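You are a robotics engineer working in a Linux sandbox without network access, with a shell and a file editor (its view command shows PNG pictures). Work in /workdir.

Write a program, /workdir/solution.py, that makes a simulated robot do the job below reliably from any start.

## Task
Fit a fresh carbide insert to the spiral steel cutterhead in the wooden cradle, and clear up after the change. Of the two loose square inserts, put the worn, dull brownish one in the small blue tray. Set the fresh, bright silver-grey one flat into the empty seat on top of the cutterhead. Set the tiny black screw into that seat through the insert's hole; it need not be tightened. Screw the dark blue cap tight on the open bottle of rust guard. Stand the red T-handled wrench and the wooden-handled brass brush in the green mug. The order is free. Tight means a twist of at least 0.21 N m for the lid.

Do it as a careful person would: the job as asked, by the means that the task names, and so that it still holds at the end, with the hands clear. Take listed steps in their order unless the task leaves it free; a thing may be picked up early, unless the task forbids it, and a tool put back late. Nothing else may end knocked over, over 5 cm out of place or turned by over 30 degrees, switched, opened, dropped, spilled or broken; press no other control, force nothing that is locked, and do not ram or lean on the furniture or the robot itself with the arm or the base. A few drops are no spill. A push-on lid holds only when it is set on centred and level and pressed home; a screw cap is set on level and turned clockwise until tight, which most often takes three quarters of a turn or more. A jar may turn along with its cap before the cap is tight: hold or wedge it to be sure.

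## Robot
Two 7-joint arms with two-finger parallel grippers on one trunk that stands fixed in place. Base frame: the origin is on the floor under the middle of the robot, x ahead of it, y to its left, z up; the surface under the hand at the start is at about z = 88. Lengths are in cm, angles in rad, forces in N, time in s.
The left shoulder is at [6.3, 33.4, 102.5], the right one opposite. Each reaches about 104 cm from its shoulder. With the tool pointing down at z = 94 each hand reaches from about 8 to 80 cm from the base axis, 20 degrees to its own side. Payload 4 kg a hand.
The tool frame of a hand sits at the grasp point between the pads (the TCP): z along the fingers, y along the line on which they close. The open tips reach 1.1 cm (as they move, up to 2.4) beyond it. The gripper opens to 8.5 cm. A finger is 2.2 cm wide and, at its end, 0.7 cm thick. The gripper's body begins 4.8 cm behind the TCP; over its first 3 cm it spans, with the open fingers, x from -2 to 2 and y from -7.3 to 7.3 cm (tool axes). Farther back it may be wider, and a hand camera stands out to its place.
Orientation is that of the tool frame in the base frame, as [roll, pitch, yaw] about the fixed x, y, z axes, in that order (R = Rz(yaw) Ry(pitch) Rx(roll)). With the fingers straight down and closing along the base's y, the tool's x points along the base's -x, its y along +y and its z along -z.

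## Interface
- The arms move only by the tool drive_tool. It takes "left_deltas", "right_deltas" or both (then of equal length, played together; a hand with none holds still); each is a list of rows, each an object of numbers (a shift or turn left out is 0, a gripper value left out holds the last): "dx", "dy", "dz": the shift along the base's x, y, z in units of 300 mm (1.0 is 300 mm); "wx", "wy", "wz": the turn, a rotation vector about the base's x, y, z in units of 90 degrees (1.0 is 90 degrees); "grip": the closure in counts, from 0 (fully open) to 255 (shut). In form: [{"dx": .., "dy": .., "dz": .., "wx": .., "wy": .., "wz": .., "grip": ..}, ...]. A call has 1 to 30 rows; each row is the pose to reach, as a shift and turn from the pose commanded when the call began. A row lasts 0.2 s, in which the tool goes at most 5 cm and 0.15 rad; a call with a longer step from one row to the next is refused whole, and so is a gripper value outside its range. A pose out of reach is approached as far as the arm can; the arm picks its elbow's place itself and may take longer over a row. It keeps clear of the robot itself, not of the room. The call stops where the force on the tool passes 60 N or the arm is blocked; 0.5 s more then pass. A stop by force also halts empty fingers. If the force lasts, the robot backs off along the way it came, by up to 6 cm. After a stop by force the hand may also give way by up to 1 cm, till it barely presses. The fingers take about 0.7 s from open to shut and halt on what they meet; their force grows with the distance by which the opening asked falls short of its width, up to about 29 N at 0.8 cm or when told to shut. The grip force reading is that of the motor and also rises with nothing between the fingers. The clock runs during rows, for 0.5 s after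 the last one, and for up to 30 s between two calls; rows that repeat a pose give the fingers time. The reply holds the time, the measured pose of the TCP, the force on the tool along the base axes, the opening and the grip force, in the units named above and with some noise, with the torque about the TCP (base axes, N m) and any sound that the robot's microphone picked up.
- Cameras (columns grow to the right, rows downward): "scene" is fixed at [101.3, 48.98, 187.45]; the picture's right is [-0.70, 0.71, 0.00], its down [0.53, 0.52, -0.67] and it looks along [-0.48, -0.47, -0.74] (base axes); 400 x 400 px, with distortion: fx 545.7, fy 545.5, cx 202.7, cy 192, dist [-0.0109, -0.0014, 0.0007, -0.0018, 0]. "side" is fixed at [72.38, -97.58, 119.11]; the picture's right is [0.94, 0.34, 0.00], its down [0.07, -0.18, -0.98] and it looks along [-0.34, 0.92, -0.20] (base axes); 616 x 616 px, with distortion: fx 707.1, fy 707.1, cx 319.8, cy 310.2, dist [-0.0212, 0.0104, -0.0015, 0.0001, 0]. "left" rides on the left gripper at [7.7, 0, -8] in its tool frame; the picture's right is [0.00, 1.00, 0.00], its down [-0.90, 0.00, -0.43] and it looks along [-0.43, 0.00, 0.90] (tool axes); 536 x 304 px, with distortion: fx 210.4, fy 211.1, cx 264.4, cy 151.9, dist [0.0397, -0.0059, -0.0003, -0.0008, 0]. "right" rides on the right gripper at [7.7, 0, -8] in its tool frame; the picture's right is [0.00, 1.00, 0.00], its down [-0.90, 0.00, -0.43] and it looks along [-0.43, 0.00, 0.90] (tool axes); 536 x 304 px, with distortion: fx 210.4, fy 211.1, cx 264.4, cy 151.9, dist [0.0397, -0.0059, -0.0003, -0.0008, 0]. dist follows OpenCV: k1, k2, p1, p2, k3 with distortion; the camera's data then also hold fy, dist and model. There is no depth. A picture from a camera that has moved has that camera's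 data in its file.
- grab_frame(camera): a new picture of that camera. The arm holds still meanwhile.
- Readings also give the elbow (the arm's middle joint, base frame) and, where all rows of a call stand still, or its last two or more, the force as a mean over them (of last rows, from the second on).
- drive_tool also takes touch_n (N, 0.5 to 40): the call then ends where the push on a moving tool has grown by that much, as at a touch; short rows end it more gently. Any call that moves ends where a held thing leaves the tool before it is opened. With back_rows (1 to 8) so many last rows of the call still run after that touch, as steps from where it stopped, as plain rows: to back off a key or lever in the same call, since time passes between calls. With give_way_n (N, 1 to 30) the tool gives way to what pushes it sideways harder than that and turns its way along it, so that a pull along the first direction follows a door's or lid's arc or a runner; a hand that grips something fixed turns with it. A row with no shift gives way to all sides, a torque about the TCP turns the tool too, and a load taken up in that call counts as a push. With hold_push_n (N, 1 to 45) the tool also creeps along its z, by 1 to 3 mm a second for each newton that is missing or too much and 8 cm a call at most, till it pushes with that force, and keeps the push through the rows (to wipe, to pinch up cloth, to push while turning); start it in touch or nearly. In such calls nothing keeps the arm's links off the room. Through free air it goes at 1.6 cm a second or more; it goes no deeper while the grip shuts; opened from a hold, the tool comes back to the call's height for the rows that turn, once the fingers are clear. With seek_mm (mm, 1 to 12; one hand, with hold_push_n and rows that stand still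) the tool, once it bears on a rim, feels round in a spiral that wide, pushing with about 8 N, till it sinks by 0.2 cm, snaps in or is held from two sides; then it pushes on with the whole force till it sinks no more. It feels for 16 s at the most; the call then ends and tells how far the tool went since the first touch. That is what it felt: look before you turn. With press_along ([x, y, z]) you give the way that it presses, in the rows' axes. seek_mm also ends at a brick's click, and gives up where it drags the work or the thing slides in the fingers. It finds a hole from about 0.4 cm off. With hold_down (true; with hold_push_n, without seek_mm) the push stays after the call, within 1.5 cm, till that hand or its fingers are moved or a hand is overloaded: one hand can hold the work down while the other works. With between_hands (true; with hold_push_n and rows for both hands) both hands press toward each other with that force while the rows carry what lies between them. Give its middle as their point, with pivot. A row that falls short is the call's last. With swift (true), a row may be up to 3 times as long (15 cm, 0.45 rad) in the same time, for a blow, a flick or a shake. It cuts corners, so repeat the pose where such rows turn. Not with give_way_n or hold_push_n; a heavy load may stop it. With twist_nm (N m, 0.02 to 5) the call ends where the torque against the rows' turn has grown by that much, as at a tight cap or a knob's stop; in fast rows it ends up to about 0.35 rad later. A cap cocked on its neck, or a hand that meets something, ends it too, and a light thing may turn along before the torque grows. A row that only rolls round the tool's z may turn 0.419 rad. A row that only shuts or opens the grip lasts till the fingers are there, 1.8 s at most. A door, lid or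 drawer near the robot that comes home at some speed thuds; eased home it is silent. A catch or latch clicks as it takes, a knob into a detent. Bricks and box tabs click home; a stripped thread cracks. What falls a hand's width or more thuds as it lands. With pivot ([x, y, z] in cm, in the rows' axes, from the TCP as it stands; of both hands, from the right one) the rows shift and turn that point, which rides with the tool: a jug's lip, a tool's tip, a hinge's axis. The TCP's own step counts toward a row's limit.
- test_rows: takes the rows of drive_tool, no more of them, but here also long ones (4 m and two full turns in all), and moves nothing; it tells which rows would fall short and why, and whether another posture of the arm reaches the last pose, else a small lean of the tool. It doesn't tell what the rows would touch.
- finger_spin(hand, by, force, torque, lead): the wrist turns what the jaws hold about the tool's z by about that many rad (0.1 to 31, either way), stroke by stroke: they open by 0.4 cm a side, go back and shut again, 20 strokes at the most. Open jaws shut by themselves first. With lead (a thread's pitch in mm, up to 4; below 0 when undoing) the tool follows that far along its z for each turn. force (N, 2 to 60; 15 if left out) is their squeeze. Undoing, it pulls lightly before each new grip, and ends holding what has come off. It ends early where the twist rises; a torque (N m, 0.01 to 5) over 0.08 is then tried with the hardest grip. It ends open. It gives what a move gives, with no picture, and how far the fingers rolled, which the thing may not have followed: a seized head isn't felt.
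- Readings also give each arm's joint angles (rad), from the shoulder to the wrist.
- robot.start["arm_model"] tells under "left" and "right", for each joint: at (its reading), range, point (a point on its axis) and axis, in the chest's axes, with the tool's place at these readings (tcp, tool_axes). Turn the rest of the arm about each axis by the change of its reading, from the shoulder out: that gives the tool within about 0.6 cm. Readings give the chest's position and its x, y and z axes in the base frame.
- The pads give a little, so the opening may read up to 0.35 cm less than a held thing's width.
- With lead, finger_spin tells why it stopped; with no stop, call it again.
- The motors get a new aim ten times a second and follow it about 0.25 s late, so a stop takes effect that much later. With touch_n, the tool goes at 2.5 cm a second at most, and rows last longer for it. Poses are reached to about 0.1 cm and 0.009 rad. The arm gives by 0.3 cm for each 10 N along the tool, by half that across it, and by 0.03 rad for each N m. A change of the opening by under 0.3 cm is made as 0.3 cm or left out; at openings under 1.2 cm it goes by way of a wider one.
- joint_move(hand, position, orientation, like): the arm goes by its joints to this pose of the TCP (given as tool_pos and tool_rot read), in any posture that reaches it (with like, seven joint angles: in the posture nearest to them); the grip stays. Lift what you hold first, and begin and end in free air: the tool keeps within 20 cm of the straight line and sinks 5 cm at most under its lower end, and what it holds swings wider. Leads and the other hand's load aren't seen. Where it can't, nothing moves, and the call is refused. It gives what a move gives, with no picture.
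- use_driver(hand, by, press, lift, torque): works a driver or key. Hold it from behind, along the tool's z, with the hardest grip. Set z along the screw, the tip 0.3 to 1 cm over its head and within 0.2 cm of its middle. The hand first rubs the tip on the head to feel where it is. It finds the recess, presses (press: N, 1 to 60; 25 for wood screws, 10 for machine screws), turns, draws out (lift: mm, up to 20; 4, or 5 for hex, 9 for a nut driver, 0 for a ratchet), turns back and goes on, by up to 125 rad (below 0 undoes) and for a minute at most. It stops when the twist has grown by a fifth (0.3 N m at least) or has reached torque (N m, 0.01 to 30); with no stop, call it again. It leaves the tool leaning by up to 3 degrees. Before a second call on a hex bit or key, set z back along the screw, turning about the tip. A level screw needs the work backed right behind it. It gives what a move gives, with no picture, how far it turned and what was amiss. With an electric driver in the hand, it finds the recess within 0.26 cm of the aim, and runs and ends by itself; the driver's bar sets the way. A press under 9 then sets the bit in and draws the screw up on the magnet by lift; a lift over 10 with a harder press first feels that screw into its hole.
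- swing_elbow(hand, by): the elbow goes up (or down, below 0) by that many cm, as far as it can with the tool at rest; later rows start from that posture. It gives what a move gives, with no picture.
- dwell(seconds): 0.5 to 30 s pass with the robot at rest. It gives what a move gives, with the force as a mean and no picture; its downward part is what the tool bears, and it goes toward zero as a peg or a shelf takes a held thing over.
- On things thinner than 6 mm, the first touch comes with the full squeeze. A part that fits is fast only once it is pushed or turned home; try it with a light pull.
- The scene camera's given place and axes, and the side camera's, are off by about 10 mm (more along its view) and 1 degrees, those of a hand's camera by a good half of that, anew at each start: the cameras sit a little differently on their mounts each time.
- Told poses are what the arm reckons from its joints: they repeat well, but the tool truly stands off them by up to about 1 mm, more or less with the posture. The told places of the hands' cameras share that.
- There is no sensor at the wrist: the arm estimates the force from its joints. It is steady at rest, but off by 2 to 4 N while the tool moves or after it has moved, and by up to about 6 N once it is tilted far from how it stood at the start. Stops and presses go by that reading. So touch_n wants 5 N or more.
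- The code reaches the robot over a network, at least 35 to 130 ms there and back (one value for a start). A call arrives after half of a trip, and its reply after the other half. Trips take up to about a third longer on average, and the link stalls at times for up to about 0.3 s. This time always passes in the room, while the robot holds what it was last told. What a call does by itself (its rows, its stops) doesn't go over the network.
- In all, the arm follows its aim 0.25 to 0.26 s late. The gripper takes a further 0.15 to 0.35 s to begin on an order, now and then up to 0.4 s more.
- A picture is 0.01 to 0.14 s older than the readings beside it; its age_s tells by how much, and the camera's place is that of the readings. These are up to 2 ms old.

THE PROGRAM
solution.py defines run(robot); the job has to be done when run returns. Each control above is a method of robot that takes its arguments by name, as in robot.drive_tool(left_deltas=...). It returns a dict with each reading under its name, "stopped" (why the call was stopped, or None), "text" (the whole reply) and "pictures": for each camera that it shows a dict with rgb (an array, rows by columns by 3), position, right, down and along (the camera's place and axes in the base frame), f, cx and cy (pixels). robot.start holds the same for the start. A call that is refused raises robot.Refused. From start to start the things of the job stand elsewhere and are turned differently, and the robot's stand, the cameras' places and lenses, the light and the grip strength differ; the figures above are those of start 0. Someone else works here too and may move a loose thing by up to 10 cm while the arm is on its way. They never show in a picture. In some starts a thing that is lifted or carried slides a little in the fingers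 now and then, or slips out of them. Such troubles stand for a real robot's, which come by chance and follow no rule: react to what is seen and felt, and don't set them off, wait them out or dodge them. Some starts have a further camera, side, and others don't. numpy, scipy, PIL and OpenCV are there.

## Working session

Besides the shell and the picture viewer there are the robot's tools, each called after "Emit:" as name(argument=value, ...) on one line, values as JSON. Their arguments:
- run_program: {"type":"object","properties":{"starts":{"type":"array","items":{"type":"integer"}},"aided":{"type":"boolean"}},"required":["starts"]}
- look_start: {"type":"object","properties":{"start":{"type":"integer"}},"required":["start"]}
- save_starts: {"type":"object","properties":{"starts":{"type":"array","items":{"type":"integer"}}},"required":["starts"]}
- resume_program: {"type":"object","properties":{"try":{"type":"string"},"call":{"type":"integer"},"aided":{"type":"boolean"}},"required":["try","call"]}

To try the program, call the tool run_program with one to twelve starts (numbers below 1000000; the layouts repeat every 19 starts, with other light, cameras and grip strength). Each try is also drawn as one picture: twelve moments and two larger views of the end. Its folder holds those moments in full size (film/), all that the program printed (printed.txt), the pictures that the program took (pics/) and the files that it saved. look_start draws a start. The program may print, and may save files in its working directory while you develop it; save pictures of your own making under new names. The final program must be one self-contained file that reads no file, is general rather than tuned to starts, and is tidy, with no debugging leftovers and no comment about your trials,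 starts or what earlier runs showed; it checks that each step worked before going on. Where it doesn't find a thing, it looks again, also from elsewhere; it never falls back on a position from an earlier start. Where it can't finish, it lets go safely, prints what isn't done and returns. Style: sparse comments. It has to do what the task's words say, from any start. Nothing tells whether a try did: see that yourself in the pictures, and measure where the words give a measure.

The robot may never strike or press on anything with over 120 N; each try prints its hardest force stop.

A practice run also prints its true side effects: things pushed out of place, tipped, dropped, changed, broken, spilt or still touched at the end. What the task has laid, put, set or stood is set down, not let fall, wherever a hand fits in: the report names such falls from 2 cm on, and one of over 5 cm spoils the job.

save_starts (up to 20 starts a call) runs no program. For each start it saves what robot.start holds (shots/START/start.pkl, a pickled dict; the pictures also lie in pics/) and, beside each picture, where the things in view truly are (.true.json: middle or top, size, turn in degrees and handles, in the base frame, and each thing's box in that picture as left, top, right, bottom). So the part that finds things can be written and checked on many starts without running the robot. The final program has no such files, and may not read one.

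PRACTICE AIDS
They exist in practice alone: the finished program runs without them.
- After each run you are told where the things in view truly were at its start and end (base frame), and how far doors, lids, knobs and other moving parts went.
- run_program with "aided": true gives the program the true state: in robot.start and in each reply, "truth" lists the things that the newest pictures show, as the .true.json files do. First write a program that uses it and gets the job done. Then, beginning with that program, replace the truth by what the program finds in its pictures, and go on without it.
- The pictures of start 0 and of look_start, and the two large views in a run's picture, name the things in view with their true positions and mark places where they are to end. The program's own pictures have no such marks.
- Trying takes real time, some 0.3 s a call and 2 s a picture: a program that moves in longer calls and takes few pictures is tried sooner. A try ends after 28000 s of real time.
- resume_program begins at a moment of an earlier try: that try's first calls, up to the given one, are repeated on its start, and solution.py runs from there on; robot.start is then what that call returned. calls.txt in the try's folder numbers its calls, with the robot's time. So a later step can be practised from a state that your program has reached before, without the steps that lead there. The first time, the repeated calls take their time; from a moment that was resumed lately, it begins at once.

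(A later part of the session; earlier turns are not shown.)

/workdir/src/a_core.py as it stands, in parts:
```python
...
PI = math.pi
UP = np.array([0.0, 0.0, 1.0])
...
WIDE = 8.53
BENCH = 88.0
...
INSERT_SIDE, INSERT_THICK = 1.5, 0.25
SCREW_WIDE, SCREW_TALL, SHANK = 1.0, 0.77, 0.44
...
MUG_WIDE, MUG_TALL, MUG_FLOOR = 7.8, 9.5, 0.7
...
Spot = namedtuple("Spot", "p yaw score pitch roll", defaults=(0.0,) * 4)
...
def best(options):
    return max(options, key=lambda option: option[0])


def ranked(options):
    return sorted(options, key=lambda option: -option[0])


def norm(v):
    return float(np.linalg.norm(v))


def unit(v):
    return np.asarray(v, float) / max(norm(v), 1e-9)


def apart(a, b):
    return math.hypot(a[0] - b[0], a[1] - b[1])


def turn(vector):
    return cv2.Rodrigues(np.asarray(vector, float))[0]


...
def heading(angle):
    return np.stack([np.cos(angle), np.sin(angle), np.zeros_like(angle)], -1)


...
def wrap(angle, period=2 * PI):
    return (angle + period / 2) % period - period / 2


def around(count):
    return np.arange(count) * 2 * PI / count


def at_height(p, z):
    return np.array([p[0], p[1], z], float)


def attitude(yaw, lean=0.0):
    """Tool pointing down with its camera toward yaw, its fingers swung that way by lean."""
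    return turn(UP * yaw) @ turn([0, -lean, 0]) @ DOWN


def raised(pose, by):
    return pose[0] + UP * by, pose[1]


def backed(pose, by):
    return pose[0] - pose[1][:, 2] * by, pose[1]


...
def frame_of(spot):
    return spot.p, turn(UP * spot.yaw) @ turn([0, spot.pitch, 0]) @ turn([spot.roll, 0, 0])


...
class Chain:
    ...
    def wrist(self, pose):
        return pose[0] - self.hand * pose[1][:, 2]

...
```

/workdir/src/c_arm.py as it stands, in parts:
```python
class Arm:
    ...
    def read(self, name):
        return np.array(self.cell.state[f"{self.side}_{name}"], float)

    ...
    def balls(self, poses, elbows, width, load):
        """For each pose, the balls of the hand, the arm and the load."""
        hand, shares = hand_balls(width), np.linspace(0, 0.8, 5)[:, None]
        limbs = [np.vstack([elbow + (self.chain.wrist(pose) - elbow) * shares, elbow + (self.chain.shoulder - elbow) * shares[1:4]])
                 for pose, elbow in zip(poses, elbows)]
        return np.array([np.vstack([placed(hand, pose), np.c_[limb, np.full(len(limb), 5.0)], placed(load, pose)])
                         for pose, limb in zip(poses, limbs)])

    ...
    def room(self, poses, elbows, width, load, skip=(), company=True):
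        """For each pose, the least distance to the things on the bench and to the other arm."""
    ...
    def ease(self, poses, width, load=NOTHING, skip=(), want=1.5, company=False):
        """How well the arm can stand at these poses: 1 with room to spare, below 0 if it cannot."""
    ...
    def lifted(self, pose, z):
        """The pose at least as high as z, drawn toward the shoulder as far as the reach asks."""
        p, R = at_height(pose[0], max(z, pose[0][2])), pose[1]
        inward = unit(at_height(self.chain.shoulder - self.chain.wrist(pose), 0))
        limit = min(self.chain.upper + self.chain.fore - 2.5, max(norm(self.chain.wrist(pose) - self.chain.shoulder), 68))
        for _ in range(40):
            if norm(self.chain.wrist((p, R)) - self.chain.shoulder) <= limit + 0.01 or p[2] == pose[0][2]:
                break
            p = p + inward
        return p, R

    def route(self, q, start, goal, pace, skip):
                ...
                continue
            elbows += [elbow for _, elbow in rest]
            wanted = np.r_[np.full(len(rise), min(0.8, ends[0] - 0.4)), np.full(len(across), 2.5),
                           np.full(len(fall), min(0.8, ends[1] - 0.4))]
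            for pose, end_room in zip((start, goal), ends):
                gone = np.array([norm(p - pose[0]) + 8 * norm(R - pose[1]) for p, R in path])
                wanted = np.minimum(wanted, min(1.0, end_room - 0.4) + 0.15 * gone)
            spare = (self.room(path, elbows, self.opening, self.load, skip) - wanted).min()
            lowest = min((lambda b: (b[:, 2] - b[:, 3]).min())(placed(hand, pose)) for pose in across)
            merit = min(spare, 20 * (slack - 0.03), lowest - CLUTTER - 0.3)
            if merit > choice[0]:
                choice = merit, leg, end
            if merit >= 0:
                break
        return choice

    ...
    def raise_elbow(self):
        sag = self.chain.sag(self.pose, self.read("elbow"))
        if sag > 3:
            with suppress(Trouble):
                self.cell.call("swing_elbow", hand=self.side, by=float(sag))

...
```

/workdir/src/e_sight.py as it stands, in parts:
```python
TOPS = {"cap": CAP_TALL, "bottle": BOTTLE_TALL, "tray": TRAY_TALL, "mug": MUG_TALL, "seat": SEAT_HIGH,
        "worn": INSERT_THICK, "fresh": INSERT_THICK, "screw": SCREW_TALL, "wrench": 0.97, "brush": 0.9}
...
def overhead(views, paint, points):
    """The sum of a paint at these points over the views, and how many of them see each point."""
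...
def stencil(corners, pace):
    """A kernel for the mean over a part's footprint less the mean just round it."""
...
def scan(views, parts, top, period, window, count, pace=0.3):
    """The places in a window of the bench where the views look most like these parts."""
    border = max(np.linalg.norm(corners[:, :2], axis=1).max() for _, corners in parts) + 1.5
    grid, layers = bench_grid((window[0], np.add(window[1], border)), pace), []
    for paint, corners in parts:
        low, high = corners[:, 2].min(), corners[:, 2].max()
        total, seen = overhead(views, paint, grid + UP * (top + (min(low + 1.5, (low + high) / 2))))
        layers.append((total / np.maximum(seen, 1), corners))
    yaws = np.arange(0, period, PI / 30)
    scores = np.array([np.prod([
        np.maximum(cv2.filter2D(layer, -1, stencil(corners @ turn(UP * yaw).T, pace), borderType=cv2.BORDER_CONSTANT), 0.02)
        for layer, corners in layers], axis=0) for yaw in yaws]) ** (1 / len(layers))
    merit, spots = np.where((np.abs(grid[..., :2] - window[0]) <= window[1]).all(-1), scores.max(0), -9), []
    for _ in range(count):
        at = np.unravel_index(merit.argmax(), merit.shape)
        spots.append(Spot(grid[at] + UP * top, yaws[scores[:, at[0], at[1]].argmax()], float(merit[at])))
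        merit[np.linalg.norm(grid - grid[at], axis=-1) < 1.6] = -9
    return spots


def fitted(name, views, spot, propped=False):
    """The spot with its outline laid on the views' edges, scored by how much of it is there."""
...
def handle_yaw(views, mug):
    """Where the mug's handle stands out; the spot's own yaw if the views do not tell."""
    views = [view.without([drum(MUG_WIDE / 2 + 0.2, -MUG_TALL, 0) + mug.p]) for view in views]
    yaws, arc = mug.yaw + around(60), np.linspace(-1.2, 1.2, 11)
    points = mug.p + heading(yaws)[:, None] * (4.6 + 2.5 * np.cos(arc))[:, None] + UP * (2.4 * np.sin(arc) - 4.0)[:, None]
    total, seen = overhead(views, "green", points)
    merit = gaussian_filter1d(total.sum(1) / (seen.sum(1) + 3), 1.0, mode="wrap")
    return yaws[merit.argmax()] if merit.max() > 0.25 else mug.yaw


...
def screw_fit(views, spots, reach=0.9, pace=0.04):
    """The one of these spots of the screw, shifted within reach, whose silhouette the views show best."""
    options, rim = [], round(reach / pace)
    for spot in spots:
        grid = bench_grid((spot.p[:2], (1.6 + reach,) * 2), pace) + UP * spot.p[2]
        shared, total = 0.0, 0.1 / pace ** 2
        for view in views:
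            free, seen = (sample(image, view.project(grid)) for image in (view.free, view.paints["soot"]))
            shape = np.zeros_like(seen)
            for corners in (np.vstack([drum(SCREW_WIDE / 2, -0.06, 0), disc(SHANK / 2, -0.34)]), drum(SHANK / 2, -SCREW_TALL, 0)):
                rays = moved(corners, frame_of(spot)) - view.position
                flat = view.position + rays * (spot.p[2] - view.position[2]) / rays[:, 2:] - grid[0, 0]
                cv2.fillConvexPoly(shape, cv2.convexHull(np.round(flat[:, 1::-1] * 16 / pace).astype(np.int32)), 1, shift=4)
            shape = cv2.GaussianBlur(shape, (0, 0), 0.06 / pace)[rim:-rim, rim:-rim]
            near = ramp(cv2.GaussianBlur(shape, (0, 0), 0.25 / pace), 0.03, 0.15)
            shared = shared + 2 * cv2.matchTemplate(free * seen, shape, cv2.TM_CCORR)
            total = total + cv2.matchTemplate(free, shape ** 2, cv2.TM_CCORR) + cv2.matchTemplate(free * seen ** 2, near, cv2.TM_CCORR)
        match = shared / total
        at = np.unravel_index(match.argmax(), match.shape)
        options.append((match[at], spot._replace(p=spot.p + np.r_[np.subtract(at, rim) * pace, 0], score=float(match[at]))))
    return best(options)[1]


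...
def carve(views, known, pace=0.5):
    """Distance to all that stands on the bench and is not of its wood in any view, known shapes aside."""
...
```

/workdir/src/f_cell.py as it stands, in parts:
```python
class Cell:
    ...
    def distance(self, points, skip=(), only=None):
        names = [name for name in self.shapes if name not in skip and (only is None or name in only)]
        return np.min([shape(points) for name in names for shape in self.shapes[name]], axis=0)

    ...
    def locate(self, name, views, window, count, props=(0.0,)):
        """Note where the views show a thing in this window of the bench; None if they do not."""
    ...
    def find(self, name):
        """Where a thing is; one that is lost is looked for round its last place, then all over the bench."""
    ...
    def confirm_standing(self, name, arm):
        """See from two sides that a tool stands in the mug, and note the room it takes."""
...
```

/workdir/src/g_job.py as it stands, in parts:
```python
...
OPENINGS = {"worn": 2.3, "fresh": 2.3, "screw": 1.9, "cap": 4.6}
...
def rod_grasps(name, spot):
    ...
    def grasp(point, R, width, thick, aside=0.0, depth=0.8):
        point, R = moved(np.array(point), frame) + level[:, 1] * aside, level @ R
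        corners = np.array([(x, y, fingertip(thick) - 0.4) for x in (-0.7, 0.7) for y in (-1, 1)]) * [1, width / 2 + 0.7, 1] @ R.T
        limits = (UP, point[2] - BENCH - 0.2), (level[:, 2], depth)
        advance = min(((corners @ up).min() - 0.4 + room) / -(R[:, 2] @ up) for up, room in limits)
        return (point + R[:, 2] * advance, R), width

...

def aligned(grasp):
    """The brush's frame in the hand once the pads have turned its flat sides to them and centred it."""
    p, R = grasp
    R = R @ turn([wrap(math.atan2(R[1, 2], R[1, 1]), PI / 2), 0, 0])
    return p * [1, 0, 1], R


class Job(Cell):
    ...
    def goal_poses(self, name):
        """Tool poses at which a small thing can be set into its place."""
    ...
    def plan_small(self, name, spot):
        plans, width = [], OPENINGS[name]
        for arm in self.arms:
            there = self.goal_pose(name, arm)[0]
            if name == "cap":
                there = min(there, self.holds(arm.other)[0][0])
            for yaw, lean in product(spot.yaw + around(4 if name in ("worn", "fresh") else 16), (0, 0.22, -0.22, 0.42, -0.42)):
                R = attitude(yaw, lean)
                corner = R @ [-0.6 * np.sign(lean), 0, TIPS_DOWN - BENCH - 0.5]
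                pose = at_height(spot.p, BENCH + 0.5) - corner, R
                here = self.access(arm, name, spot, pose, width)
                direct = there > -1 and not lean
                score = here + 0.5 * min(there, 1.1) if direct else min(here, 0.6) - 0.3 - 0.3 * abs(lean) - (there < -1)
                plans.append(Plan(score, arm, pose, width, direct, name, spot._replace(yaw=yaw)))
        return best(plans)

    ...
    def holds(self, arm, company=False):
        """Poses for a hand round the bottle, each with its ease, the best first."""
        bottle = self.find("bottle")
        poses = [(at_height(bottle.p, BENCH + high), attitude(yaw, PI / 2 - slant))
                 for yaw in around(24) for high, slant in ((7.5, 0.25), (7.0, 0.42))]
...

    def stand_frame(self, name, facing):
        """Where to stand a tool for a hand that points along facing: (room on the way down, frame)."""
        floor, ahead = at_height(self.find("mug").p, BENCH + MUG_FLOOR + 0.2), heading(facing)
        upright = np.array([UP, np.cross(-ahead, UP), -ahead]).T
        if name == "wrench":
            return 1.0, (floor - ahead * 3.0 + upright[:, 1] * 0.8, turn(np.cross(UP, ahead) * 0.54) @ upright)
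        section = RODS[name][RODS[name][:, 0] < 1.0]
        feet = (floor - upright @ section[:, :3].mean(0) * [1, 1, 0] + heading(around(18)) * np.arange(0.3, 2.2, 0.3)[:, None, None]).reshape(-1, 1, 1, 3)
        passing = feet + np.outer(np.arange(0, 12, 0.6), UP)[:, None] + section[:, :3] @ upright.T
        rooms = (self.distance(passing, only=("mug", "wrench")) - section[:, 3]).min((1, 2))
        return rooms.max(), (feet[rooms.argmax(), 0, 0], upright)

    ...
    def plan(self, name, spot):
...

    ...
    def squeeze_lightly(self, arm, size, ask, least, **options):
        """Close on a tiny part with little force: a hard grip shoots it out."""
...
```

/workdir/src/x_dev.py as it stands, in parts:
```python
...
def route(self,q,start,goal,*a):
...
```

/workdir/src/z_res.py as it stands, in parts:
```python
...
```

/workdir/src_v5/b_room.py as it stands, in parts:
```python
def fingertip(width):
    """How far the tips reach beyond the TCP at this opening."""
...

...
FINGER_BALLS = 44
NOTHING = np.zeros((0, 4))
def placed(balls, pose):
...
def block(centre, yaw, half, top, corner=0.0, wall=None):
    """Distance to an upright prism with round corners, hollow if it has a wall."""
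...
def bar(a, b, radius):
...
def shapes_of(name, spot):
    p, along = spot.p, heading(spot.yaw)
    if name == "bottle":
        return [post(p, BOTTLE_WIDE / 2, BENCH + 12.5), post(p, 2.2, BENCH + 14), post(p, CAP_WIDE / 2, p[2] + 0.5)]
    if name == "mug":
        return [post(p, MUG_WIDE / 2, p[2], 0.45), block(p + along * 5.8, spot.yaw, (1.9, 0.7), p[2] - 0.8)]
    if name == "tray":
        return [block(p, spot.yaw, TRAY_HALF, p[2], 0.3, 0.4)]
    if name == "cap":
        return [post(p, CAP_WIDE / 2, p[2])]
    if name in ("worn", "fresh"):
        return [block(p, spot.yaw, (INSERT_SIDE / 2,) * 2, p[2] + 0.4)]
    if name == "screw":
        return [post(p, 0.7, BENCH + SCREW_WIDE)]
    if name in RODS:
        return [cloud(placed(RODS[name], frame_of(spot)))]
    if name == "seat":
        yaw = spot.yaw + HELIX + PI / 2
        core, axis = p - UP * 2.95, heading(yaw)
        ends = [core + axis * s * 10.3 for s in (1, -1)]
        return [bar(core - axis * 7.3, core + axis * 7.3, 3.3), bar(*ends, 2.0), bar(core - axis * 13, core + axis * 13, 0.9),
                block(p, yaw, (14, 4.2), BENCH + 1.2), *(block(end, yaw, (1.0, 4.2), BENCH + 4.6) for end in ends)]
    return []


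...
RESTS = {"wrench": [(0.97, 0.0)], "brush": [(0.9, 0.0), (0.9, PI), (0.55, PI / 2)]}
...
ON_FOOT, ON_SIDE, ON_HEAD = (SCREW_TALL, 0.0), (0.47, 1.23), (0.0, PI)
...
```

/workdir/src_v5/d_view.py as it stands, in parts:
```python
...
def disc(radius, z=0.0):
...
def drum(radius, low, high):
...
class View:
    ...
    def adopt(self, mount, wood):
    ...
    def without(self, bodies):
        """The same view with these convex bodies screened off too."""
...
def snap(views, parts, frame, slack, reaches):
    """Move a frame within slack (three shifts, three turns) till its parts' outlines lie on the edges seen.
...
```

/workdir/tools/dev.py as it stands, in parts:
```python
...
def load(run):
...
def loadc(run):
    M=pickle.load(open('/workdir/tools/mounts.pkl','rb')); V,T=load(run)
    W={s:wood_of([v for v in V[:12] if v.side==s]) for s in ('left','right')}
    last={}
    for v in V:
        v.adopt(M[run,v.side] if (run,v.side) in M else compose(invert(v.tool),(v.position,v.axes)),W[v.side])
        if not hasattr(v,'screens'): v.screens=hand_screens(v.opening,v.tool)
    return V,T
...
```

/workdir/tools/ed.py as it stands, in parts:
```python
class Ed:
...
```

```bash
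cd /workdir; cp -r src src_v6; for f in src/[a-w]_*.py; do awk -v f=$f 'length>120{print f":"FNR": "$0}' $f; done; cat tools/ed.py; grep -n "confirm_standing" src/*.py
```

```text
src/a_core.py:168:         roll, pitch, spin = math.atan2(W[1, 2], W[0, 2]), math.acos(np.clip(W[2, 2], -1, 1)), math.atan2(W[2, 1], -W[2, 0])
src/a_core.py:212:             excess = max(max(norm(p - p0) / (1.15 * pace), norm(R - R0) / 0.2) for (p0, R0), (p, R) in zip([a] + poses, poses))
src/b_room.py:76:         return [bar(core - axis * 7.3, core + axis * 7.3, 3.3), bar(*ends, 2.0), bar(core - axis * 13, core + axis * 13, 0.9),
src/c_arm.py:41:         brightest = np.max([view.rgb.mean(2) for view in views if abs(view.opening - own.opening) < 0.2], 0).astype(np.float32)
src/c_arm.py:66:             stop = reply["stopped"] or next((sign for sign in ("out of reach", "leant on something") if sign in reply["text"]), None)
src/c_arm.py:109:         limbs = [np.vstack([elbow + (self.chain.wrist(pose) - elbow) * shares, elbow + (self.chain.shoulder - elbow) * shares[1:4]])
src/c_arm.py:116:         return np.vstack([balls[:FINGER_BALLS:2] + [0, 0, 0, 0.5], balls[FINGER_BALLS:], np.r_[self.chain.shoulder + UP * 5, 8.0]])
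src/c_arm.py:148:         limit = min(self.chain.upper + self.chain.fore - 2.5, max(norm(self.chain.wrist(pose) - self.chain.shoulder), 68))
src/c_arm.py:162:         ends = [self.room([pose], [self.chain.shoulder + UP * 40], self.opening, self.load, skip)[0] for pose in (start, goal)]
src/d_view.py:120:         points, ahead = (np.stack([np.interp(at + more, way, axis) for axis in corners[ring].T], -1) for more in (0, 0.2))
src/e_sight.py:33:         return [("tan", np.vstack([head, handle])), ("brass", bristles)], [("tan", handle), ("tan", np.vstack([head, bristles]))]
src/e_sight.py:50:     return np.stack(np.meshgrid(*(np.arange(c - h, c + h, pace) for c, h in zip(*window)), [0.0], indexing="ij"), -1)[:, :, 0]
src/e_sight.py:83:         np.maximum(cv2.filter2D(layer, -1, stencil(corners @ turn(UP * yaw).T, pace), borderType=cv2.BORDER_CONSTANT), 0.02)
src/e_sight.py:105:     spots = [fitted(name, views, spot._replace(p=spot.p + frame_of(spot)[1][:, 0] * slide)) for slide in np.arange(-6, 7)]
src/e_sight.py:112:     pads = frame[0] + along * ((backed(tool, -1.5)[0] - frame[0]) @ along), np.array([along, np.cross(across, along), across]).T
src/e_sight.py:120:         options.append((share * math.sqrt(in_sight) - 0.3 * abs(swing) - 0.025 * norm(pivot[0] - pads[0]), found, share))
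src/e_sight.py:128:     points = mug.p + heading(yaws)[:, None] * (4.6 + 2.5 * np.cos(arc))[:, None] + UP * (2.4 * np.sin(arc) - 4.0)[:, None]
src/e_sight.py:185:     """The places in a window of the bench where the views show a thing, flat or propped this high, with their merits."""
src/e_sight.py:213:             for corners in (np.vstack([drum(SCREW_WIDE / 2, -0.06, 0), disc(SHANK / 2, -0.34)]), drum(SHANK / 2, -SCREW_TALL, 0)):
src/e_sight.py:216:                 cv2.fillConvexPoly(shape, cv2.convexHull(np.round(flat[:, 1::-1] * 16 / pace).astype(np.int32)), 1, shift=4)
src/e_sight.py:220:             total = total + cv2.matchTemplate(free, shape ** 2, cv2.TM_CCORR) + cv2.matchTemplate(free * seen ** 2, near, cv2.TM_CCORR)
src/e_sight.py:223:         options.append((match[at], spot._replace(p=spot.p + np.r_[np.subtract(at, rim) * pace, 0], score=float(match[at]))))
src/e_sight.py:229:     (p, _), share = snap([view], [("dark", drum(0.47, -0.52, 0))], frame_of(screw), (1.5, 1.5, 0, 0, 0, 0), (4, 3, 2, 1.5))
src/e_sight.py:263:     frames = np.stack([axis / np.linalg.norm(axis, axis=1, keepdims=True) for axis in (along, across, np.cross(along, across))], -1)
src/e_sight.py:267:     total, seen = overhead(views, "red" if name == "wrench" else "tan", feet[:, None] + marks @ frames.transpose(0, 2, 1))
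src/f_cell.py:61:             self.shapes["clutter"] = [carve([view.without(loose) for view in views], self.shapes.get("seat", self.shapes["robot"]))]
src/f_cell.py:148:             spot = screw_fit(views, [Spot(at_height(known.p, BENCH + high), yaw, pitch=pitch) for (high, pitch), yaw in rests])
src/g_job.py:15:         corners = np.array([(x, y, fingertip(thick) - 0.4) for x in (-0.7, 0.7) for y in (-1, 1)]) * [1, width / 2 + 0.7, 1] @ R.T
src/g_job.py:69:         return best((arm.ease([pose, raised(pose, 4)], OPENINGS[name], skip=skip), pose) for pose in self.goal_poses(name))
src/g_job.py:89:             for yaw, lean in product(spot.yaw + around(4 if name in ("worn", "fresh") else 16), (0, 0.22, -0.22, 0.42, -0.42)):
src/g_job.py:95:                 score = here + 0.5 * min(there, 1.1) if direct else min(here, 0.6) - 0.3 - 0.3 * abs(lean) - (there < -1)
src/g_job.py:100:         """Here a direct grip turns the insert over, or the screw from its head onto its side or from there onto its foot."""
src/g_job.py:106:             grips = [(spot.yaw, attitude(spot.yaw + flip, lean), (-0.7 * np.sign(lean), 0, 2.05), ON_SIDE[0], lean > 0.8)
src/g_job.py:120:         return ranked((arm.ease([pose, backed(pose, 6), backed(pose, 11)], WIDE, NOTHING, ("bottle", "cap"), 3.0, company), pose)
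src/g_job.py:130:         feet = (floor - upright @ section[:, :3].mean(0) * [1, 1, 0] + heading(around(18)) * np.arange(0.3, 2.2, 0.3)[:, None, None]).reshape(-1, 1, 1, 3)
src/g_job.py:139:             pose = compose((self.find("mug").p - UP * 8.6, np.array([UP, np.cross(UP, heading(facing)), -heading(facing)]).T), grip)
src/g_job.py:219:             self.squeeze_lightly(arm, INSERT_SIDE - 0.05, INSERT_SIDE - 0.08, 3.0, **({} if plan.toppled else {"hold_push_n": 5}))
src/g_job.py:271:         high, roll = min(RESTS.get(held.name, [(TOPS[held.name], 0.0)]), key=lambda rest: abs(wrap(rest[1] - held.spot.roll)))
src/g_job.py:276:             high, pitch = ON_SIDE if not held.direct else (1.25, 1.82) if held.spot.pitch == ON_HEAD[1] else (SCREW_TALL, 0.1)
src/g_job.py:285:                     options.append((min(room, 3.5) - 0.04 * apart(spot.p, held.spot.p) - 0.1 * abs(wrap(yaw - held.spot.yaw)), spot))
src/g_job.py:335:         """Touch the held part down this far off the seat's middle; returns the pose with the fingertips on its shoulder."""
src/g_job.py:412:         """Lower the cap from this pose over the neck, feeling round where it catches on the rim; returns the neck's top."""
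src/g_job.py:427:         """Turn the cap till it is tight; one that jams early is cocked and is undone again. Returns whether it worked."""
src/g_job.py:520:         steps = {"cap": self.close_bottle, "worn": self.discard_worn, "fresh": self.seat_insert, "screw": self.seat_screw,
class Ed:
    def __init__(s,f): s.f='/workdir/src/'+f; s.s=open(s.f).read()
    def __call__(s,a,b):
        assert s.s.count(a)==1,(a,s.s.count(a)); s.s=s.s.replace(a,b); open(s.f,'w').write(s.s)
    def between(s,a,b,t):
        i=s.s.index(a); j=s.s.index(b,i) if b else len(s.s); s.s=s.s[:i]+t+s.s[j:]; open(s.f,'w').write(s.s)
src/f_cell.py:186:    def confirm_standing(self, name, arm):
src/g_job.py:480:                return self.confirm_standing(name, arm)
src/x_dev.py:124:for fn in ('sight','find','confirm','confirm_standing'): tagged(fn,lambda a:a[0])
src/x_dev.py:128:wrap_log(Cell,'confirm'); wrap_log(Cell,'confirm_standing'); wrap_log(Cell,'find')
src/z_res.py:8:            self.spots.pop(n,None); self.confirm_standing(n,self.arms[0])
```

```bash
cd /workdir/tools; cat > /tmp/tidy.py <<'E'
import sys; sys.path.insert(0,'/workdir/tools')
from ed import Ed
R=Ed('a_core.py')
R('''        roll, pitch, spin = math.atan2(W[1, 2], W[0, 2]), math.acos(np.clip(W[2, 2], -1, 1)), math.atan2(W[2, 1], -W[2, 0])
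''','''        roll, spin = math.atan2(W[1, 2], W[0, 2]), math.atan2(W[2, 1], -W[2, 0])
        pitch = math.acos(np.clip(W[2, 2], -1, 1))
''')
R('''max(max(norm(p - p0) / (1.15 * pace), norm(R - R0) / 0.2) for (p0, R0), (p, R) in zip([a] + poses, poses))''',
'''max(max(norm(p - p0) / (1.15 * pace), norm(R - R0) / 0.2)
                         for (p0, R0), (p, R) in zip([a] + poses, poses))''')
R=Ed('b_room.py')
R('''        return [bar(core - axis * 7.3, core + axis * 7.3, 3.3), bar(*ends, 2.0), bar(core - axis * 13, core + axis * 13, 0.9),
                block(p, yaw, (14, 4.2), BENCH + 1.2), *(block(end, yaw, (1.0, 4.2), BENCH + 4.6) for end in ends)]
''','''        spindle = [bar(core - axis * half, core + axis * half, r) for half, r in ((7.3, 3.3), (10.3, 2.0), (13, 0.9))]
        cheeks = [block(core + axis * side * 10.3, yaw, (1.0, 4.2), BENCH + 4.6) for side in (1, -1)]
        return spindle + cheeks + [block(p, yaw, (14, 4.2), BENCH + 1.2)]
''')
R('''        ends = [core + axis * s * 10.3 for s in (1, -1)]
''','')
R=Ed('c_arm.py')
R('''        brightest = np.max([view.rgb.mean(2) for view in views if abs(view.opening - own.opening) < 0.2], 0).astype(np.float32)
''','''        alike = [view.rgb.mean(2) for view in views if abs(view.opening - own.opening) < 0.2]
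        brightest = np.max(alike, 0).astype(np.float32)
''')
R('''            stop = reply["stopped"] or next((sign for sign in ("out of reach", "leant on something") if sign in reply["text"]), None)
            if "leant on something" in reply["text"]:
                self.raise_elbow()
            if stop:
                return stop
''','''            signs = [sign for sign in ("out of reach", "leant on something") if sign in reply["text"]]
            if "leant on something" in signs:
                self.raise_elbow()
            if reply["stopped"] or signs:
                return reply["stopped"] or signs[0]
''')
R('''elbow + (self.chain.wrist(pose) - elbow) * shares, elbow + (self.chain.shoulder - elbow) * shares[1:4]])
                 for pose''','''elbow + (self.chain.wrist(pose) - elbow) * shares,
                            elbow + (self.chain.shoulder - elbow) * shares[1:4]])
                 for pose''')
R('''        return np.vstack([balls[:FINGER_BALLS:2] + [0, 0, 0, 0.5], balls[FINGER_BALLS:], np.r_[self.chain.shoulder + UP * 5, 8.0]])
''','''        shoulder = np.r_[self.chain.shoulder + UP * 5, 8.0]
        return np.vstack([balls[:FINGER_BALLS:2] + [0, 0, 0, 0.5], balls[FINGER_BALLS:], shoulder])
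''')
R('''        inward = unit(at_height(self.chain.shoulder - self.chain.wrist(pose), 0))
        limit = min(self.chain.upper + self.chain.fore - 2.5, max(norm(self.chain.wrist(pose) - self.chain.shoulder), 68))
''','''        reach = self.chain.wrist(pose) - self.chain.shoulder
        inward, limit = -unit(at_height(reach, 0)), min(self.chain.upper + self.chain.fore - 2.5, max(norm(reach), 68))
''')
R('''        ends = [self.room([pose], [self.chain.shoulder + UP * 40], self.opening, self.load, skip)[0] for pose in (start, goal)]
''','''        ends = self.room([start, goal], [self.chain.shoulder + UP * 40] * 2, self.opening, self.load, skip)
''')
R('''            lowest = min((lambda b: (b[:, 2] - b[:, 3]).min())(placed(hand, pose)) for pose in across)
''','''            lowest = min((placed(hand, pose)[:, 2] - hand[:, 3]).min() for pose in across)
''')
R=Ed('d_view.py')
R('''        points, ahead = (np.stack([np.interp(at + more, way, axis) for axis in corners[ring].T], -1) for more in (0, 0.2))
''','''        points, ahead = (np.stack([np.interp(at + more, way, axis) for axis in corners[ring].T], -1)
                         for more in (0, 0.2))
''')
R=Ed('e_sight.py')
R('''        return [("tan", np.vstack([head, handle])), ("brass", bristles)], [("tan", handle), ("tan", np.vstack([head, bristles]))]
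''','''        return ([("tan", np.vstack([head, handle])), ("brass", bristles)],
                [("tan", handle), ("tan", np.vstack([head, bristles]))])
''')
R('''    return np.stack(np.meshgrid(*(np.arange(c - h, c + h, pace) for c, h in zip(*window)), [0.0], indexing="ij"), -1)[:, :, 0]
''','''    xs, ys = (np.arange(middle - half, middle + half, pace) for middle, half in zip(*window))
    return np.stack(np.meshgrid(xs, ys, [0.0], indexing="ij"), -1)[:, :, 0]
''')
R('''    scores = np.array([np.prod([
        np.maximum(cv2.filter2D(layer, -1, stencil(corners @ turn(UP * yaw).T, pace), borderType=cv2.BORDER_CONSTANT), 0.02)
        for layer, corners in layers], axis=0) for yaw in yaws]) ** (1 / len(layers))
''','''    correlate = partial(cv2.filter2D, borderType=cv2.BORDER_CONSTANT)
    scores = np.array([np.prod([np.maximum(correlate(layer, -1, stencil(corners @ turn(UP * yaw).T, pace)), 0.02)
                                for layer, corners in layers], axis=0) for yaw in yaws]) ** (1 / len(layers))
''')
R('''    spots = [fitted(name, views, spot._replace(p=spot.p + frame_of(spot)[1][:, 0] * slide)) for slide in np.arange(-6, 7)]
''','''    along = frame_of(spot)[1][:, 0]
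    spots = [fitted(name, views, spot._replace(p=spot.p + along * slide)) for slide in range(-6, 7)]
''')
R('''    pads = frame[0] + along * ((backed(tool, -1.5)[0] - frame[0]) @ along), np.array([along, np.cross(across, along), across]).T
''','''    pinch = frame[0] + along * ((backed(tool, -1.5)[0] - frame[0]) @ along)
    pads = pinch, np.array([along, np.cross(across, along), across]).T
''')
R('''        options.append((share * math.sqrt(in_sight) - 0.3 * abs(swing) - 0.025 * norm(pivot[0] - pads[0]), found, share))
''','''        options.append((share * math.sqrt(in_sight) - 0.3 * abs(swing) - 0.025 * norm(pivot[0] - pinch), found, share))
''')
R('''    yaws, arc = mug.yaw + around(60), np.linspace(-1.2, 1.2, 11)
    points = mug.p + heading(yaws)[:, None] * (4.6 + 2.5 * np.cos(arc))[:, None] + UP * (2.4 * np.sin(arc) - 4.0)[:, None]
''','''    yaws, arc = mug.yaw + around(60), np.linspace(-1.2, 1.2, 11)[:, None]
    points = mug.p + heading(yaws)[:, None] * (4.6 + 2.5 * np.cos(arc)) + UP * (2.4 * np.sin(arc) - 4.0)
''')
R('''"""The places in a window of the bench where the views show a thing, flat or propped this high, with their merits."""''',
'''"""Where in a window of the bench the views show a thing, flat or propped this high: (merit, spot) pairs."""''')
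R('''    options, rim = [], round(reach / pace)
''','''    options, rim = [], round(reach / pace)
    head, shank = np.vstack([drum(SCREW_WIDE / 2, -0.06, 0), disc(SHANK / 2, -0.34)]), drum(SHANK / 2, -SCREW_TALL, 0)
    correlate = partial(cv2.matchTemplate, method=cv2.TM_CCORR)
''')
R('''for corners in (np.vstack([drum(SCREW_WIDE / 2, -0.06, 0), disc(SHANK / 2, -0.34)]), drum(SHANK / 2, -SCREW_TALL, 0)):''','for corners in (head, shank):')
R('''                cv2.fillConvexPoly(shape, cv2.convexHull(np.round(flat[:, 1::-1] * 16 / pace).astype(np.int32)), 1, shift=4)
''','''                hull = cv2.convexHull(np.round(flat[:, 1::-1] * 16 / pace).astype(np.int32))
                cv2.fillConvexPoly(shape, hull, 1, shift=4)
''')
R('''2 * cv2.matchTemplate(free * seen, shape, cv2.TM_CCORR)''','2 * correlate(free * seen, shape)')
R('''cv2.matchTemplate(free, shape ** 2, cv2.TM_CCORR) + cv2.matchTemplate(free * seen ** 2, near, cv2.TM_CCORR)''','correlate(free, shape ** 2) + correlate(free * seen ** 2, near)')
R('''        options.append((match[at], spot._replace(p=spot.p + np.r_[np.subtract(at, rim) * pace, 0], score=float(match[at]))))
''','''        shift = np.r_[np.subtract(at, rim) * pace, 0]
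        options.append((match[at], spot._replace(p=spot.p + shift, score=float(match[at]))))
''')
R('''    (p, _), share = snap([view], [("dark", drum(0.47, -0.52, 0))], frame_of(screw), (1.5, 1.5, 0, 0, 0, 0), (4, 3, 2, 1.5))
''','''    parts = [("dark", drum(0.47, -0.52, 0))]
    (p, _), share = snap([view], parts, frame_of(screw), (1.5, 1.5, 0, 0, 0, 0), (4, 3, 2, 1.5))
''')
R('''    frames = np.stack([axis / np.linalg.norm(axis, axis=1, keepdims=True) for axis in (along, across, np.cross(along, across))], -1)
''','''    frames = np.stack([along, across, np.cross(along, across)], -1)
    frames /= np.linalg.norm(frames, axis=1, keepdims=True)
''')
R('''    total, seen = overhead(views, "red" if name == "wrench" else "tan", feet[:, None] + marks @ frames.transpose(0, 2, 1))
''','''    paint = "red" if name == "wrench" else "tan"
    total, seen = overhead(views, paint, feet[:, None] + marks @ frames.transpose(0, 2, 1))
''')
R=Ed('f_cell.py')
R('''            self.shapes["clutter"] = [carve([view.without(loose) for view in views], self.shapes.get("seat", self.shapes["robot"]))]
''','''            fixed = self.shapes.get("seat", self.shapes["robot"])
            self.shapes["clutter"] = [carve([view.without(loose) for view in views], fixed)]
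''')
R('''            spot = screw_fit(views, [Spot(at_height(known.p, BENCH + high), yaw, pitch=pitch) for (high, pitch), yaw in rests])
''','''            spot = screw_fit(views, [Spot(at_height(known.p, BENCH + high), yaw, pitch=pitch)
                                     for (high, pitch), yaw in rests])
''')
R('def confirm_standing(self, name, arm):','def confirm_standing(self, name):')
R=Ed('g_job.py')
R('self.confirm_standing(name, arm)','self.confirm_standing(name)')
R('''        corners = np.array([(x, y, fingertip(thick) - 0.4) for x in (-0.7, 0.7) for y in (-1, 1)]) * [1, width / 2 + 0.7, 1] @ R.T
''','''        corners = np.array(list(product((-0.7, 0.7), (-width / 2 - 0.7, width / 2 + 0.7), [fingertip(thick) - 0.4])))
''')
R('''((corners @ up).min() - 0.4 + room)''','''((corners @ R.T @ up).min() - 0.4 + room)''')
R('''        return best((arm.ease([pose, raised(pose, 4)], OPENINGS[name], skip=skip), pose) for pose in self.goal_poses(name))
''','''        return best((arm.ease([pose, raised(pose, 4)], OPENINGS[name], skip=skip), pose)
                    for pose in self.goal_poses(name))
''')
R('''        plans, width = [], OPENINGS[name]
        for arm in self.arms:
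''','''        plans, width, yaws = [], OPENINGS[name], spot.yaw + around(4 if name in ("worn", "fresh") else 16)
        for arm in self.arms:
''')
R('''product(spot.yaw + around(4 if name in ("worn", "fresh") else 16), (0, 0.22''','product(yaws, (0, 0.22')
R('''                score = here + 0.5 * min(there, 1.1) if direct else min(here, 0.6) - 0.3 - 0.3 * abs(lean) - (there < -1)
''','''                if direct:
                    score = here + 0.5 * min(there, 1.1)
                else:
                    score = min(here, 0.6) - 0.3 - 0.3 * abs(lean) - (there < -1)
''')
R('''"""Here a direct grip turns the insert over, or the screw from its head onto its side or from there onto its foot."""''',
'''"""Here a direct grip turns the insert over, or tips the screw from head to side or from side to foot."""''')
R('''            grips = [(spot.yaw, attitude(spot.yaw + flip, lean), (-0.7 * np.sign(lean), 0, 2.05), ON_SIDE[0], lean > 0.8)
                     for flip, lean in ((PI, 0.87), *product((0, PI), (0, 0.4, -0.4)))]
''','''            grips = [(spot.yaw, attitude(spot.yaw + flip, lean), (-0.7 * np.sign(lean), 0, 2.05), ON_SIDE[0],
                      lean > 0.8) for flip, lean in ((PI, 0.87), *product((0, PI), (0, 0.4, -0.4)))]
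''')
R('''        return ranked((arm.ease([pose, backed(pose, 6), backed(pose, 11)], WIDE, NOTHING, ("bottle", "cap"), 3.0, company), pose)
                      for pose in poses)
''','''        ease = partial(arm.ease, width=WIDE, skip=("bottle", "cap"), want=3.0, company=company)
        return ranked((ease([pose, backed(pose, 6), backed(pose, 11)]), pose) for pose in poses)
''')
R('''def aligned(grasp):''','''def on_end(facing):
    """The axes of a tool that stands upright, held by a hand that points along facing."""
    return np.array([UP, np.cross(UP, heading(facing)), -heading(facing)]).T


def aligned(grasp):''')
R('''        floor, ahead = at_height(self.find("mug").p, BENCH + MUG_FLOOR + 0.2), heading(facing)
        upright = np.array([UP, np.cross(-ahead, UP), -ahead]).T
''','''        floor, ahead, upright = at_height(self.find("mug").p, BENCH + MUG_FLOOR + 0.2), heading(facing), on_end(facing)
''')
R('''        feet = (floor - upright @ section[:, :3].mean(0) * [1, 1, 0] + heading(around(18)) * np.arange(0.3, 2.2, 0.3)[:, None, None]).reshape(-1, 1, 1, 3)
''','''        shifts = (heading(around(18)) * np.arange(0.3, 2.2, 0.3)[:, None, None]).reshape(-1, 1, 1, 3)
        feet = floor - upright @ section[:, :3].mean(0) * [1, 1, 0] + shifts
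''')
R('''np.array([UP, np.cross(UP, heading(facing)), -heading(facing)]).T), grip)''','on_end(facing)), grip)')
R('''            self.squeeze_lightly(arm, INSERT_SIDE - 0.05, INSERT_SIDE - 0.08, 3.0, **({} if plan.toppled else {"hold_push_n": 5}))
''','''            push = {} if plan.toppled else {"hold_push_n": 5}
            self.squeeze_lightly(arm, INSERT_SIDE - 0.05, INSERT_SIDE - 0.08, 3.0, **push)
''')
R('''        high, roll = min(RESTS.get(held.name, [(TOPS[held.name], 0.0)]), key=lambda rest: abs(wrap(rest[1] - held.spot.roll)))
''','''        rests = RESTS.get(held.name, [(TOPS[held.name], 0.0)])
        high, roll = min(rests, key=lambda rest: abs(wrap(rest[1] - held.spot.roll)))
''')
R('''            high, pitch = ON_SIDE if not held.direct else (1.25, 1.82) if held.spot.pitch == ON_HEAD[1] else (SCREW_TALL, 0.1)
            yaws = held.spot.yaw + around(8)
''','''            tipped = (1.25, 1.82) if held.spot.pitch == ON_HEAD[1] else (SCREW_TALL, 0.1)
            (high, pitch), yaws = tipped if held.direct else ON_SIDE, held.spot.yaw + around(8)
''')
R('''                    options.append((min(room, 3.5) - 0.04 * apart(spot.p, held.spot.p) - 0.1 * abs(wrap(yaw - held.spot.yaw)), spot))
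''','''                    detour = 0.04 * apart(spot.p, held.spot.p) + 0.1 * abs(wrap(yaw - held.spot.yaw))
                    options.append((min(room, 3.5) - detour, spot))
''')
R('''"""Touch the held part down this far off the seat's middle; returns the pose with the fingertips on its shoulder."""''',
'''"""Touch the held part down this far off the seat's middle; returns the pose with the tips on its shoulder."""''')
R('''"""Lower the cap from this pose over the neck, feeling round where it catches on the rim; returns the neck's top."""''',
'''"""Lower the cap from this pose over the neck, feeling round if it catches; returns the neck's top."""''')
R('''"""Turn the cap till it is tight; one that jams early is cocked and is undone again. Returns whether it worked."""''',
'''"""Turn the cap till it is tight, undoing one that jams early; returns whether it worked."""''')
R('''        steps = {"cap": self.close_bottle, "worn": self.discard_worn, "fresh": self.seat_insert, "screw": self.seat_screw,
                 **{name''','''        steps = {"cap": self.close_bottle, "worn": self.discard_worn, "fresh": self.seat_insert,
                 "screw": self.seat_screw, **{name''')
R=Ed('z_res.py'); R('self.confirm_standing(n,self.arms[0])','self.confirm_standing(n)')
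E
python3 /tmp/tidy.py; cd /workdir; for f in src/[a-w]_*.py; do awk -v f=$f 'length>120{print f":"FNR": "$0}' $f; done; tools/build.sh; cp solution.py /tmp/new.py; cat src_v6/[a-w]_*.py > /tmp/old.py; cat tools/dev.py | head -60; ls runs | tail -13
```

```text
1794 solution.py
import sys,pickle,glob,os,time
import numpy as np,cv2
np.set_printoptions(precision=3,suppress=True,linewidth=220)
for f in sorted(glob.glob('/workdir/src/[a-w]_*.py')):
    exec(compile(open(f).read(),f,'exec'))
def mkview(d):
    v=View.__new__(View); v.__dict__.update(d)
    if isinstance(v.rgb,bytes): v.rgb=cv2.imdecode(np.frombuffer(v.rgb,np.uint8),1)
    return v
def load(run):
    out,truth=pickle.load(open(f'/workdir/runs/{run}/views.pkl','rb'))
    V=[mkview(d) for d in out]
    for v in V:
        if getattr(v,'wood',0) is None:
            w=[u for u in V if u.side==v.side and u.wood is not None]
            if w: v.adopt(compose(invert(w[0].tool),(w[0].position,w[0].axes)),w[0].wood)
    return V,truth
def save(name,ims,cols=None,rgb=True):
    if not isinstance(ims,list): ims=[ims]
    ims=[np.dstack([i]*3) if i.ndim==2 else i for i in ims]
    ims=[np.clip(i,0,255).astype(np.uint8) for i in ims]
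    cols=cols or len(ims)
    H=max(i.shape[0] for i in ims);W=max(i.shape[1] for i in ims)
    ims=[cv2.copyMakeBorder(i,0,H-i.shape[0],0,W-i.shape[1],0) for i in ims]
    while len(ims)%cols: ims.append(np.zeros_like(ims[0]))
    o=np.vstack([np.hstack(ims[i:i+cols]) for i in range(0,len(ims),cols)])
    cv2.imwrite(f'/workdir/view/{name}.png',o[:,:,::-1] if rgb else o)
def zoom(i,s): return cv2.resize(i,None,fx=s,fy=s,interpolation=cv2.INTER_CUBIC)
def label(i,t,y=12):
    i=np.ascontiguousarray(i); cv2.putText(i,str(t),(2,y),0,0.42,(255,255,0),1); return i
RUNS=['018_start0']+[f'019_start{i}' for i in range(1,7)]+[f'020_start{i}' for i in (5,6,7,8,9,17)]+[f'022_start{i}' for i in (10,11,12)]+[f'025_start{i}' for i in (13,14,15,16,18,23,24,29)]
from scipy.optimize import least_squares
TN={'worn':'worn carbide insert','fresh':'carbide insert','screw':'insert screw','tray':'insert tray','seat':'top insert seat_top','cap':'lid','bottle':'rust guard bottle','mug':'mug','wrench':'star wrench','brush':'brass brush'}
_src=open('/workdir/src/y_truth.py').read(); exec(_src[:_src.index('def digest')])
def wood_of(V):
    px=np.vstack([v.shades()[:190:3,150:390:3].reshape(-1,3) for v in V])
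    return np.median(px[px[:,0]>np.median(px[:,0])-0.15],0)
def loadc(run):
    M=pickle.load(open('/workdir/tools/mounts.pkl','rb')); V,T=load(run)
    W={s:wood_of([v for v in V[:12] if v.side==s]) for s in ('left','right')}
    last={}
    for v in V:
        v.adopt(M[run,v.side] if (run,v.side) in M else compose(invert(v.tool),(v.position,v.axes)),W[v.side])
        if not hasattr(v,'screens'): v.screens=hand_screens(v.opening,v.tool)
    return V,T
def crop(v,p,half=1.6,n=96,img=None):
    a=np.linspace(-half,half,n);X,Y=np.meshgrid(a,a,indexing='ij')
    uv=v.project(np.dstack([p[0]-X,p[1]-Y,0*X+p[2]])).astype(np.float32)
    return cv2.remap(v.rgb if img is None else img,uv[...,0],uv[...,1],cv2.INTER_CUBIC)
def inview(v,p,m=8):
    u=v.project(p); return m<u[0]<536-m and m<u[1]<304-m
class FakeRobot:
    class Refused(Exception): pass
    def __init__(s,n):
        s.start=pickle.load(open(f'/workdir/shots/{n%19}/start.pkl','rb'))
def offline(run,index):
    V,T=load(run); job=Job(FakeRobot(int(run.split('start')[1])))
    for v in V:
        if v.wood is None: v.wood=V[13].wood
    for k,x in V[13].spots.items(): job.note(k,Spot(*x))
056_start81
057_start82
057_start83
057_start84
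057_start85
057_start86
057_start87
057_start88
057_start89
057_start90
057_start91
057_start92
057_start97
```

```bash
cd /workdir/tools; sed -n 60,90p dev.py; cat > /tmp/eq.py <<'E'
import pickle,numpy as np,cv2,sys
def mod(path):
    g={}; exec(compile(open(path).read(),path,'exec'),g); return g
def result(g,run):
    out,truth=pickle.load(open(f'/workdir/runs/{run}/views.pkl','rb'))
    V=[]
    for d in out:
        v=g['View'].__new__(g['View']); v.__dict__.update(d)
        if isinstance(v.rgb,bytes): v.rgb=cv2.imdecode(np.frombuffer(v.rgb,np.uint8),1)
        V.append(v)
    for v in V:
        if v.wood is None:
            w=[u for u in V if u.side==v.side and u.wood is not None][0]
            v.adopt(g['compose'](g['invert'](w.tool),(w.position,w.axes)),w.wood)
    class F:
        class Refused(Exception): pass
        start=pickle.load(open(f'/workdir/shots/{int(run.split("start")[1])%19}/start.pkl','rb'))
    job=g['Job'](F()); r=[]
    for n in g['TOPS']:
        s=job.locate(n,V[:12],g['WHOLE_BENCH'],4); r.append(np.r_[s.p,s.yaw,s.score])
    for n in ('cap','worn','fresh','screw','wrench','brush'):
        p=job.plan(n,job.spots[n]); r.append(np.r_[p.score,p.pose[0],p.pose[1].ravel()])
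        m,path,q=p.arm.route(p.arm.read('joint angles'),p.arm.pose,g['raised'](p.pose,5),4.0,()); r.append(np.r_[m,len(path),q])
    r.append(np.array([e for e,_ in job.holds(job.arms[0])]))
    s=g['screw_fit'](V[:12],[job.spots['screw']]); r.append(np.r_[s.p,s.score])
    s=g['slid_fit']('brush',V[:12],job.spots['brush']); r.append(np.r_[s.p,s.score])
    f,s=g['standing']('brush',V[-3:],job.spots['mug']); r.append(np.r_[f[0],f[1].ravel(),s])
    fr=g['frame_of'](job.spots['brush']); f,s=g['swung_fit']('brush',V[:3],fr,job.plan('brush',job.spots['brush']).pose); r.append(np.r_[f[0],s])
    r.append(np.array([g['screw_seated'](v,job.spots['screw']) for v in V[:12]],float))
    r.append(job.distance(np.random.RandomState(0).rand(500,3)*[50,80,15]+[30,-40,88]))
    return r
for run in ('057_start84','057_start90'):
    a,b=result(mod('/tmp/old.py'),run),result(mod('/tmp/new.py'),run)
    print(run,[float(f'{np.abs(x-y).max():.1g}') for x,y in zip(a,b)])
E
python3 /tmp/eq.py
```

```text
    for k,x in V[13].spots.items(): job.note(k,Spot(*x))
    loose=job.bodies(n for n in job.spots if n!='seat')
    job.shapes['clutter']=[carve([v.without(loose) for v in V[:12]],job.shapes['seat'])]
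    for k in list(job.spots): del job.spots[k],job.shapes[k]
    for k,x in V[index].spots.items(): job.note(k,Spot(*x))
    return job,V
057_start84 [0.0, 0.0, 0.0, 0.0, 0.0, 0.0, 0.0, 0.0, 0.0, 0.0, 0.0, 0.0, 0.0, 0.0, 0.0, 0.0, 0.0, 0.0, 0.0, 0.0, 0.0, 0.0, 0.0, 0.0, 0.0, 0.0, 0.0, 0.0, 2e-15]
057_start90 [0.0, 0.0, 0.0, 0.0, 0.0, 0.0, 0.0, 0.0, 0.0, 0.0, 0.0, 0.0, 0.0, 0.0, 0.0, 0.0, 0.0, 0.0, 0.0, 0.0, 0.0, 0.0, 0.0, 0.0, 0.0, 0.0, 0.0, 0.0, 0.0]
```

```bash
cd /workdir; tools/build.sh src/x_dev.py; df -h /workdir | tail -1
```

```text
1950 solution.py
/dev/vda        252G  6.0G   76G   8% /
```

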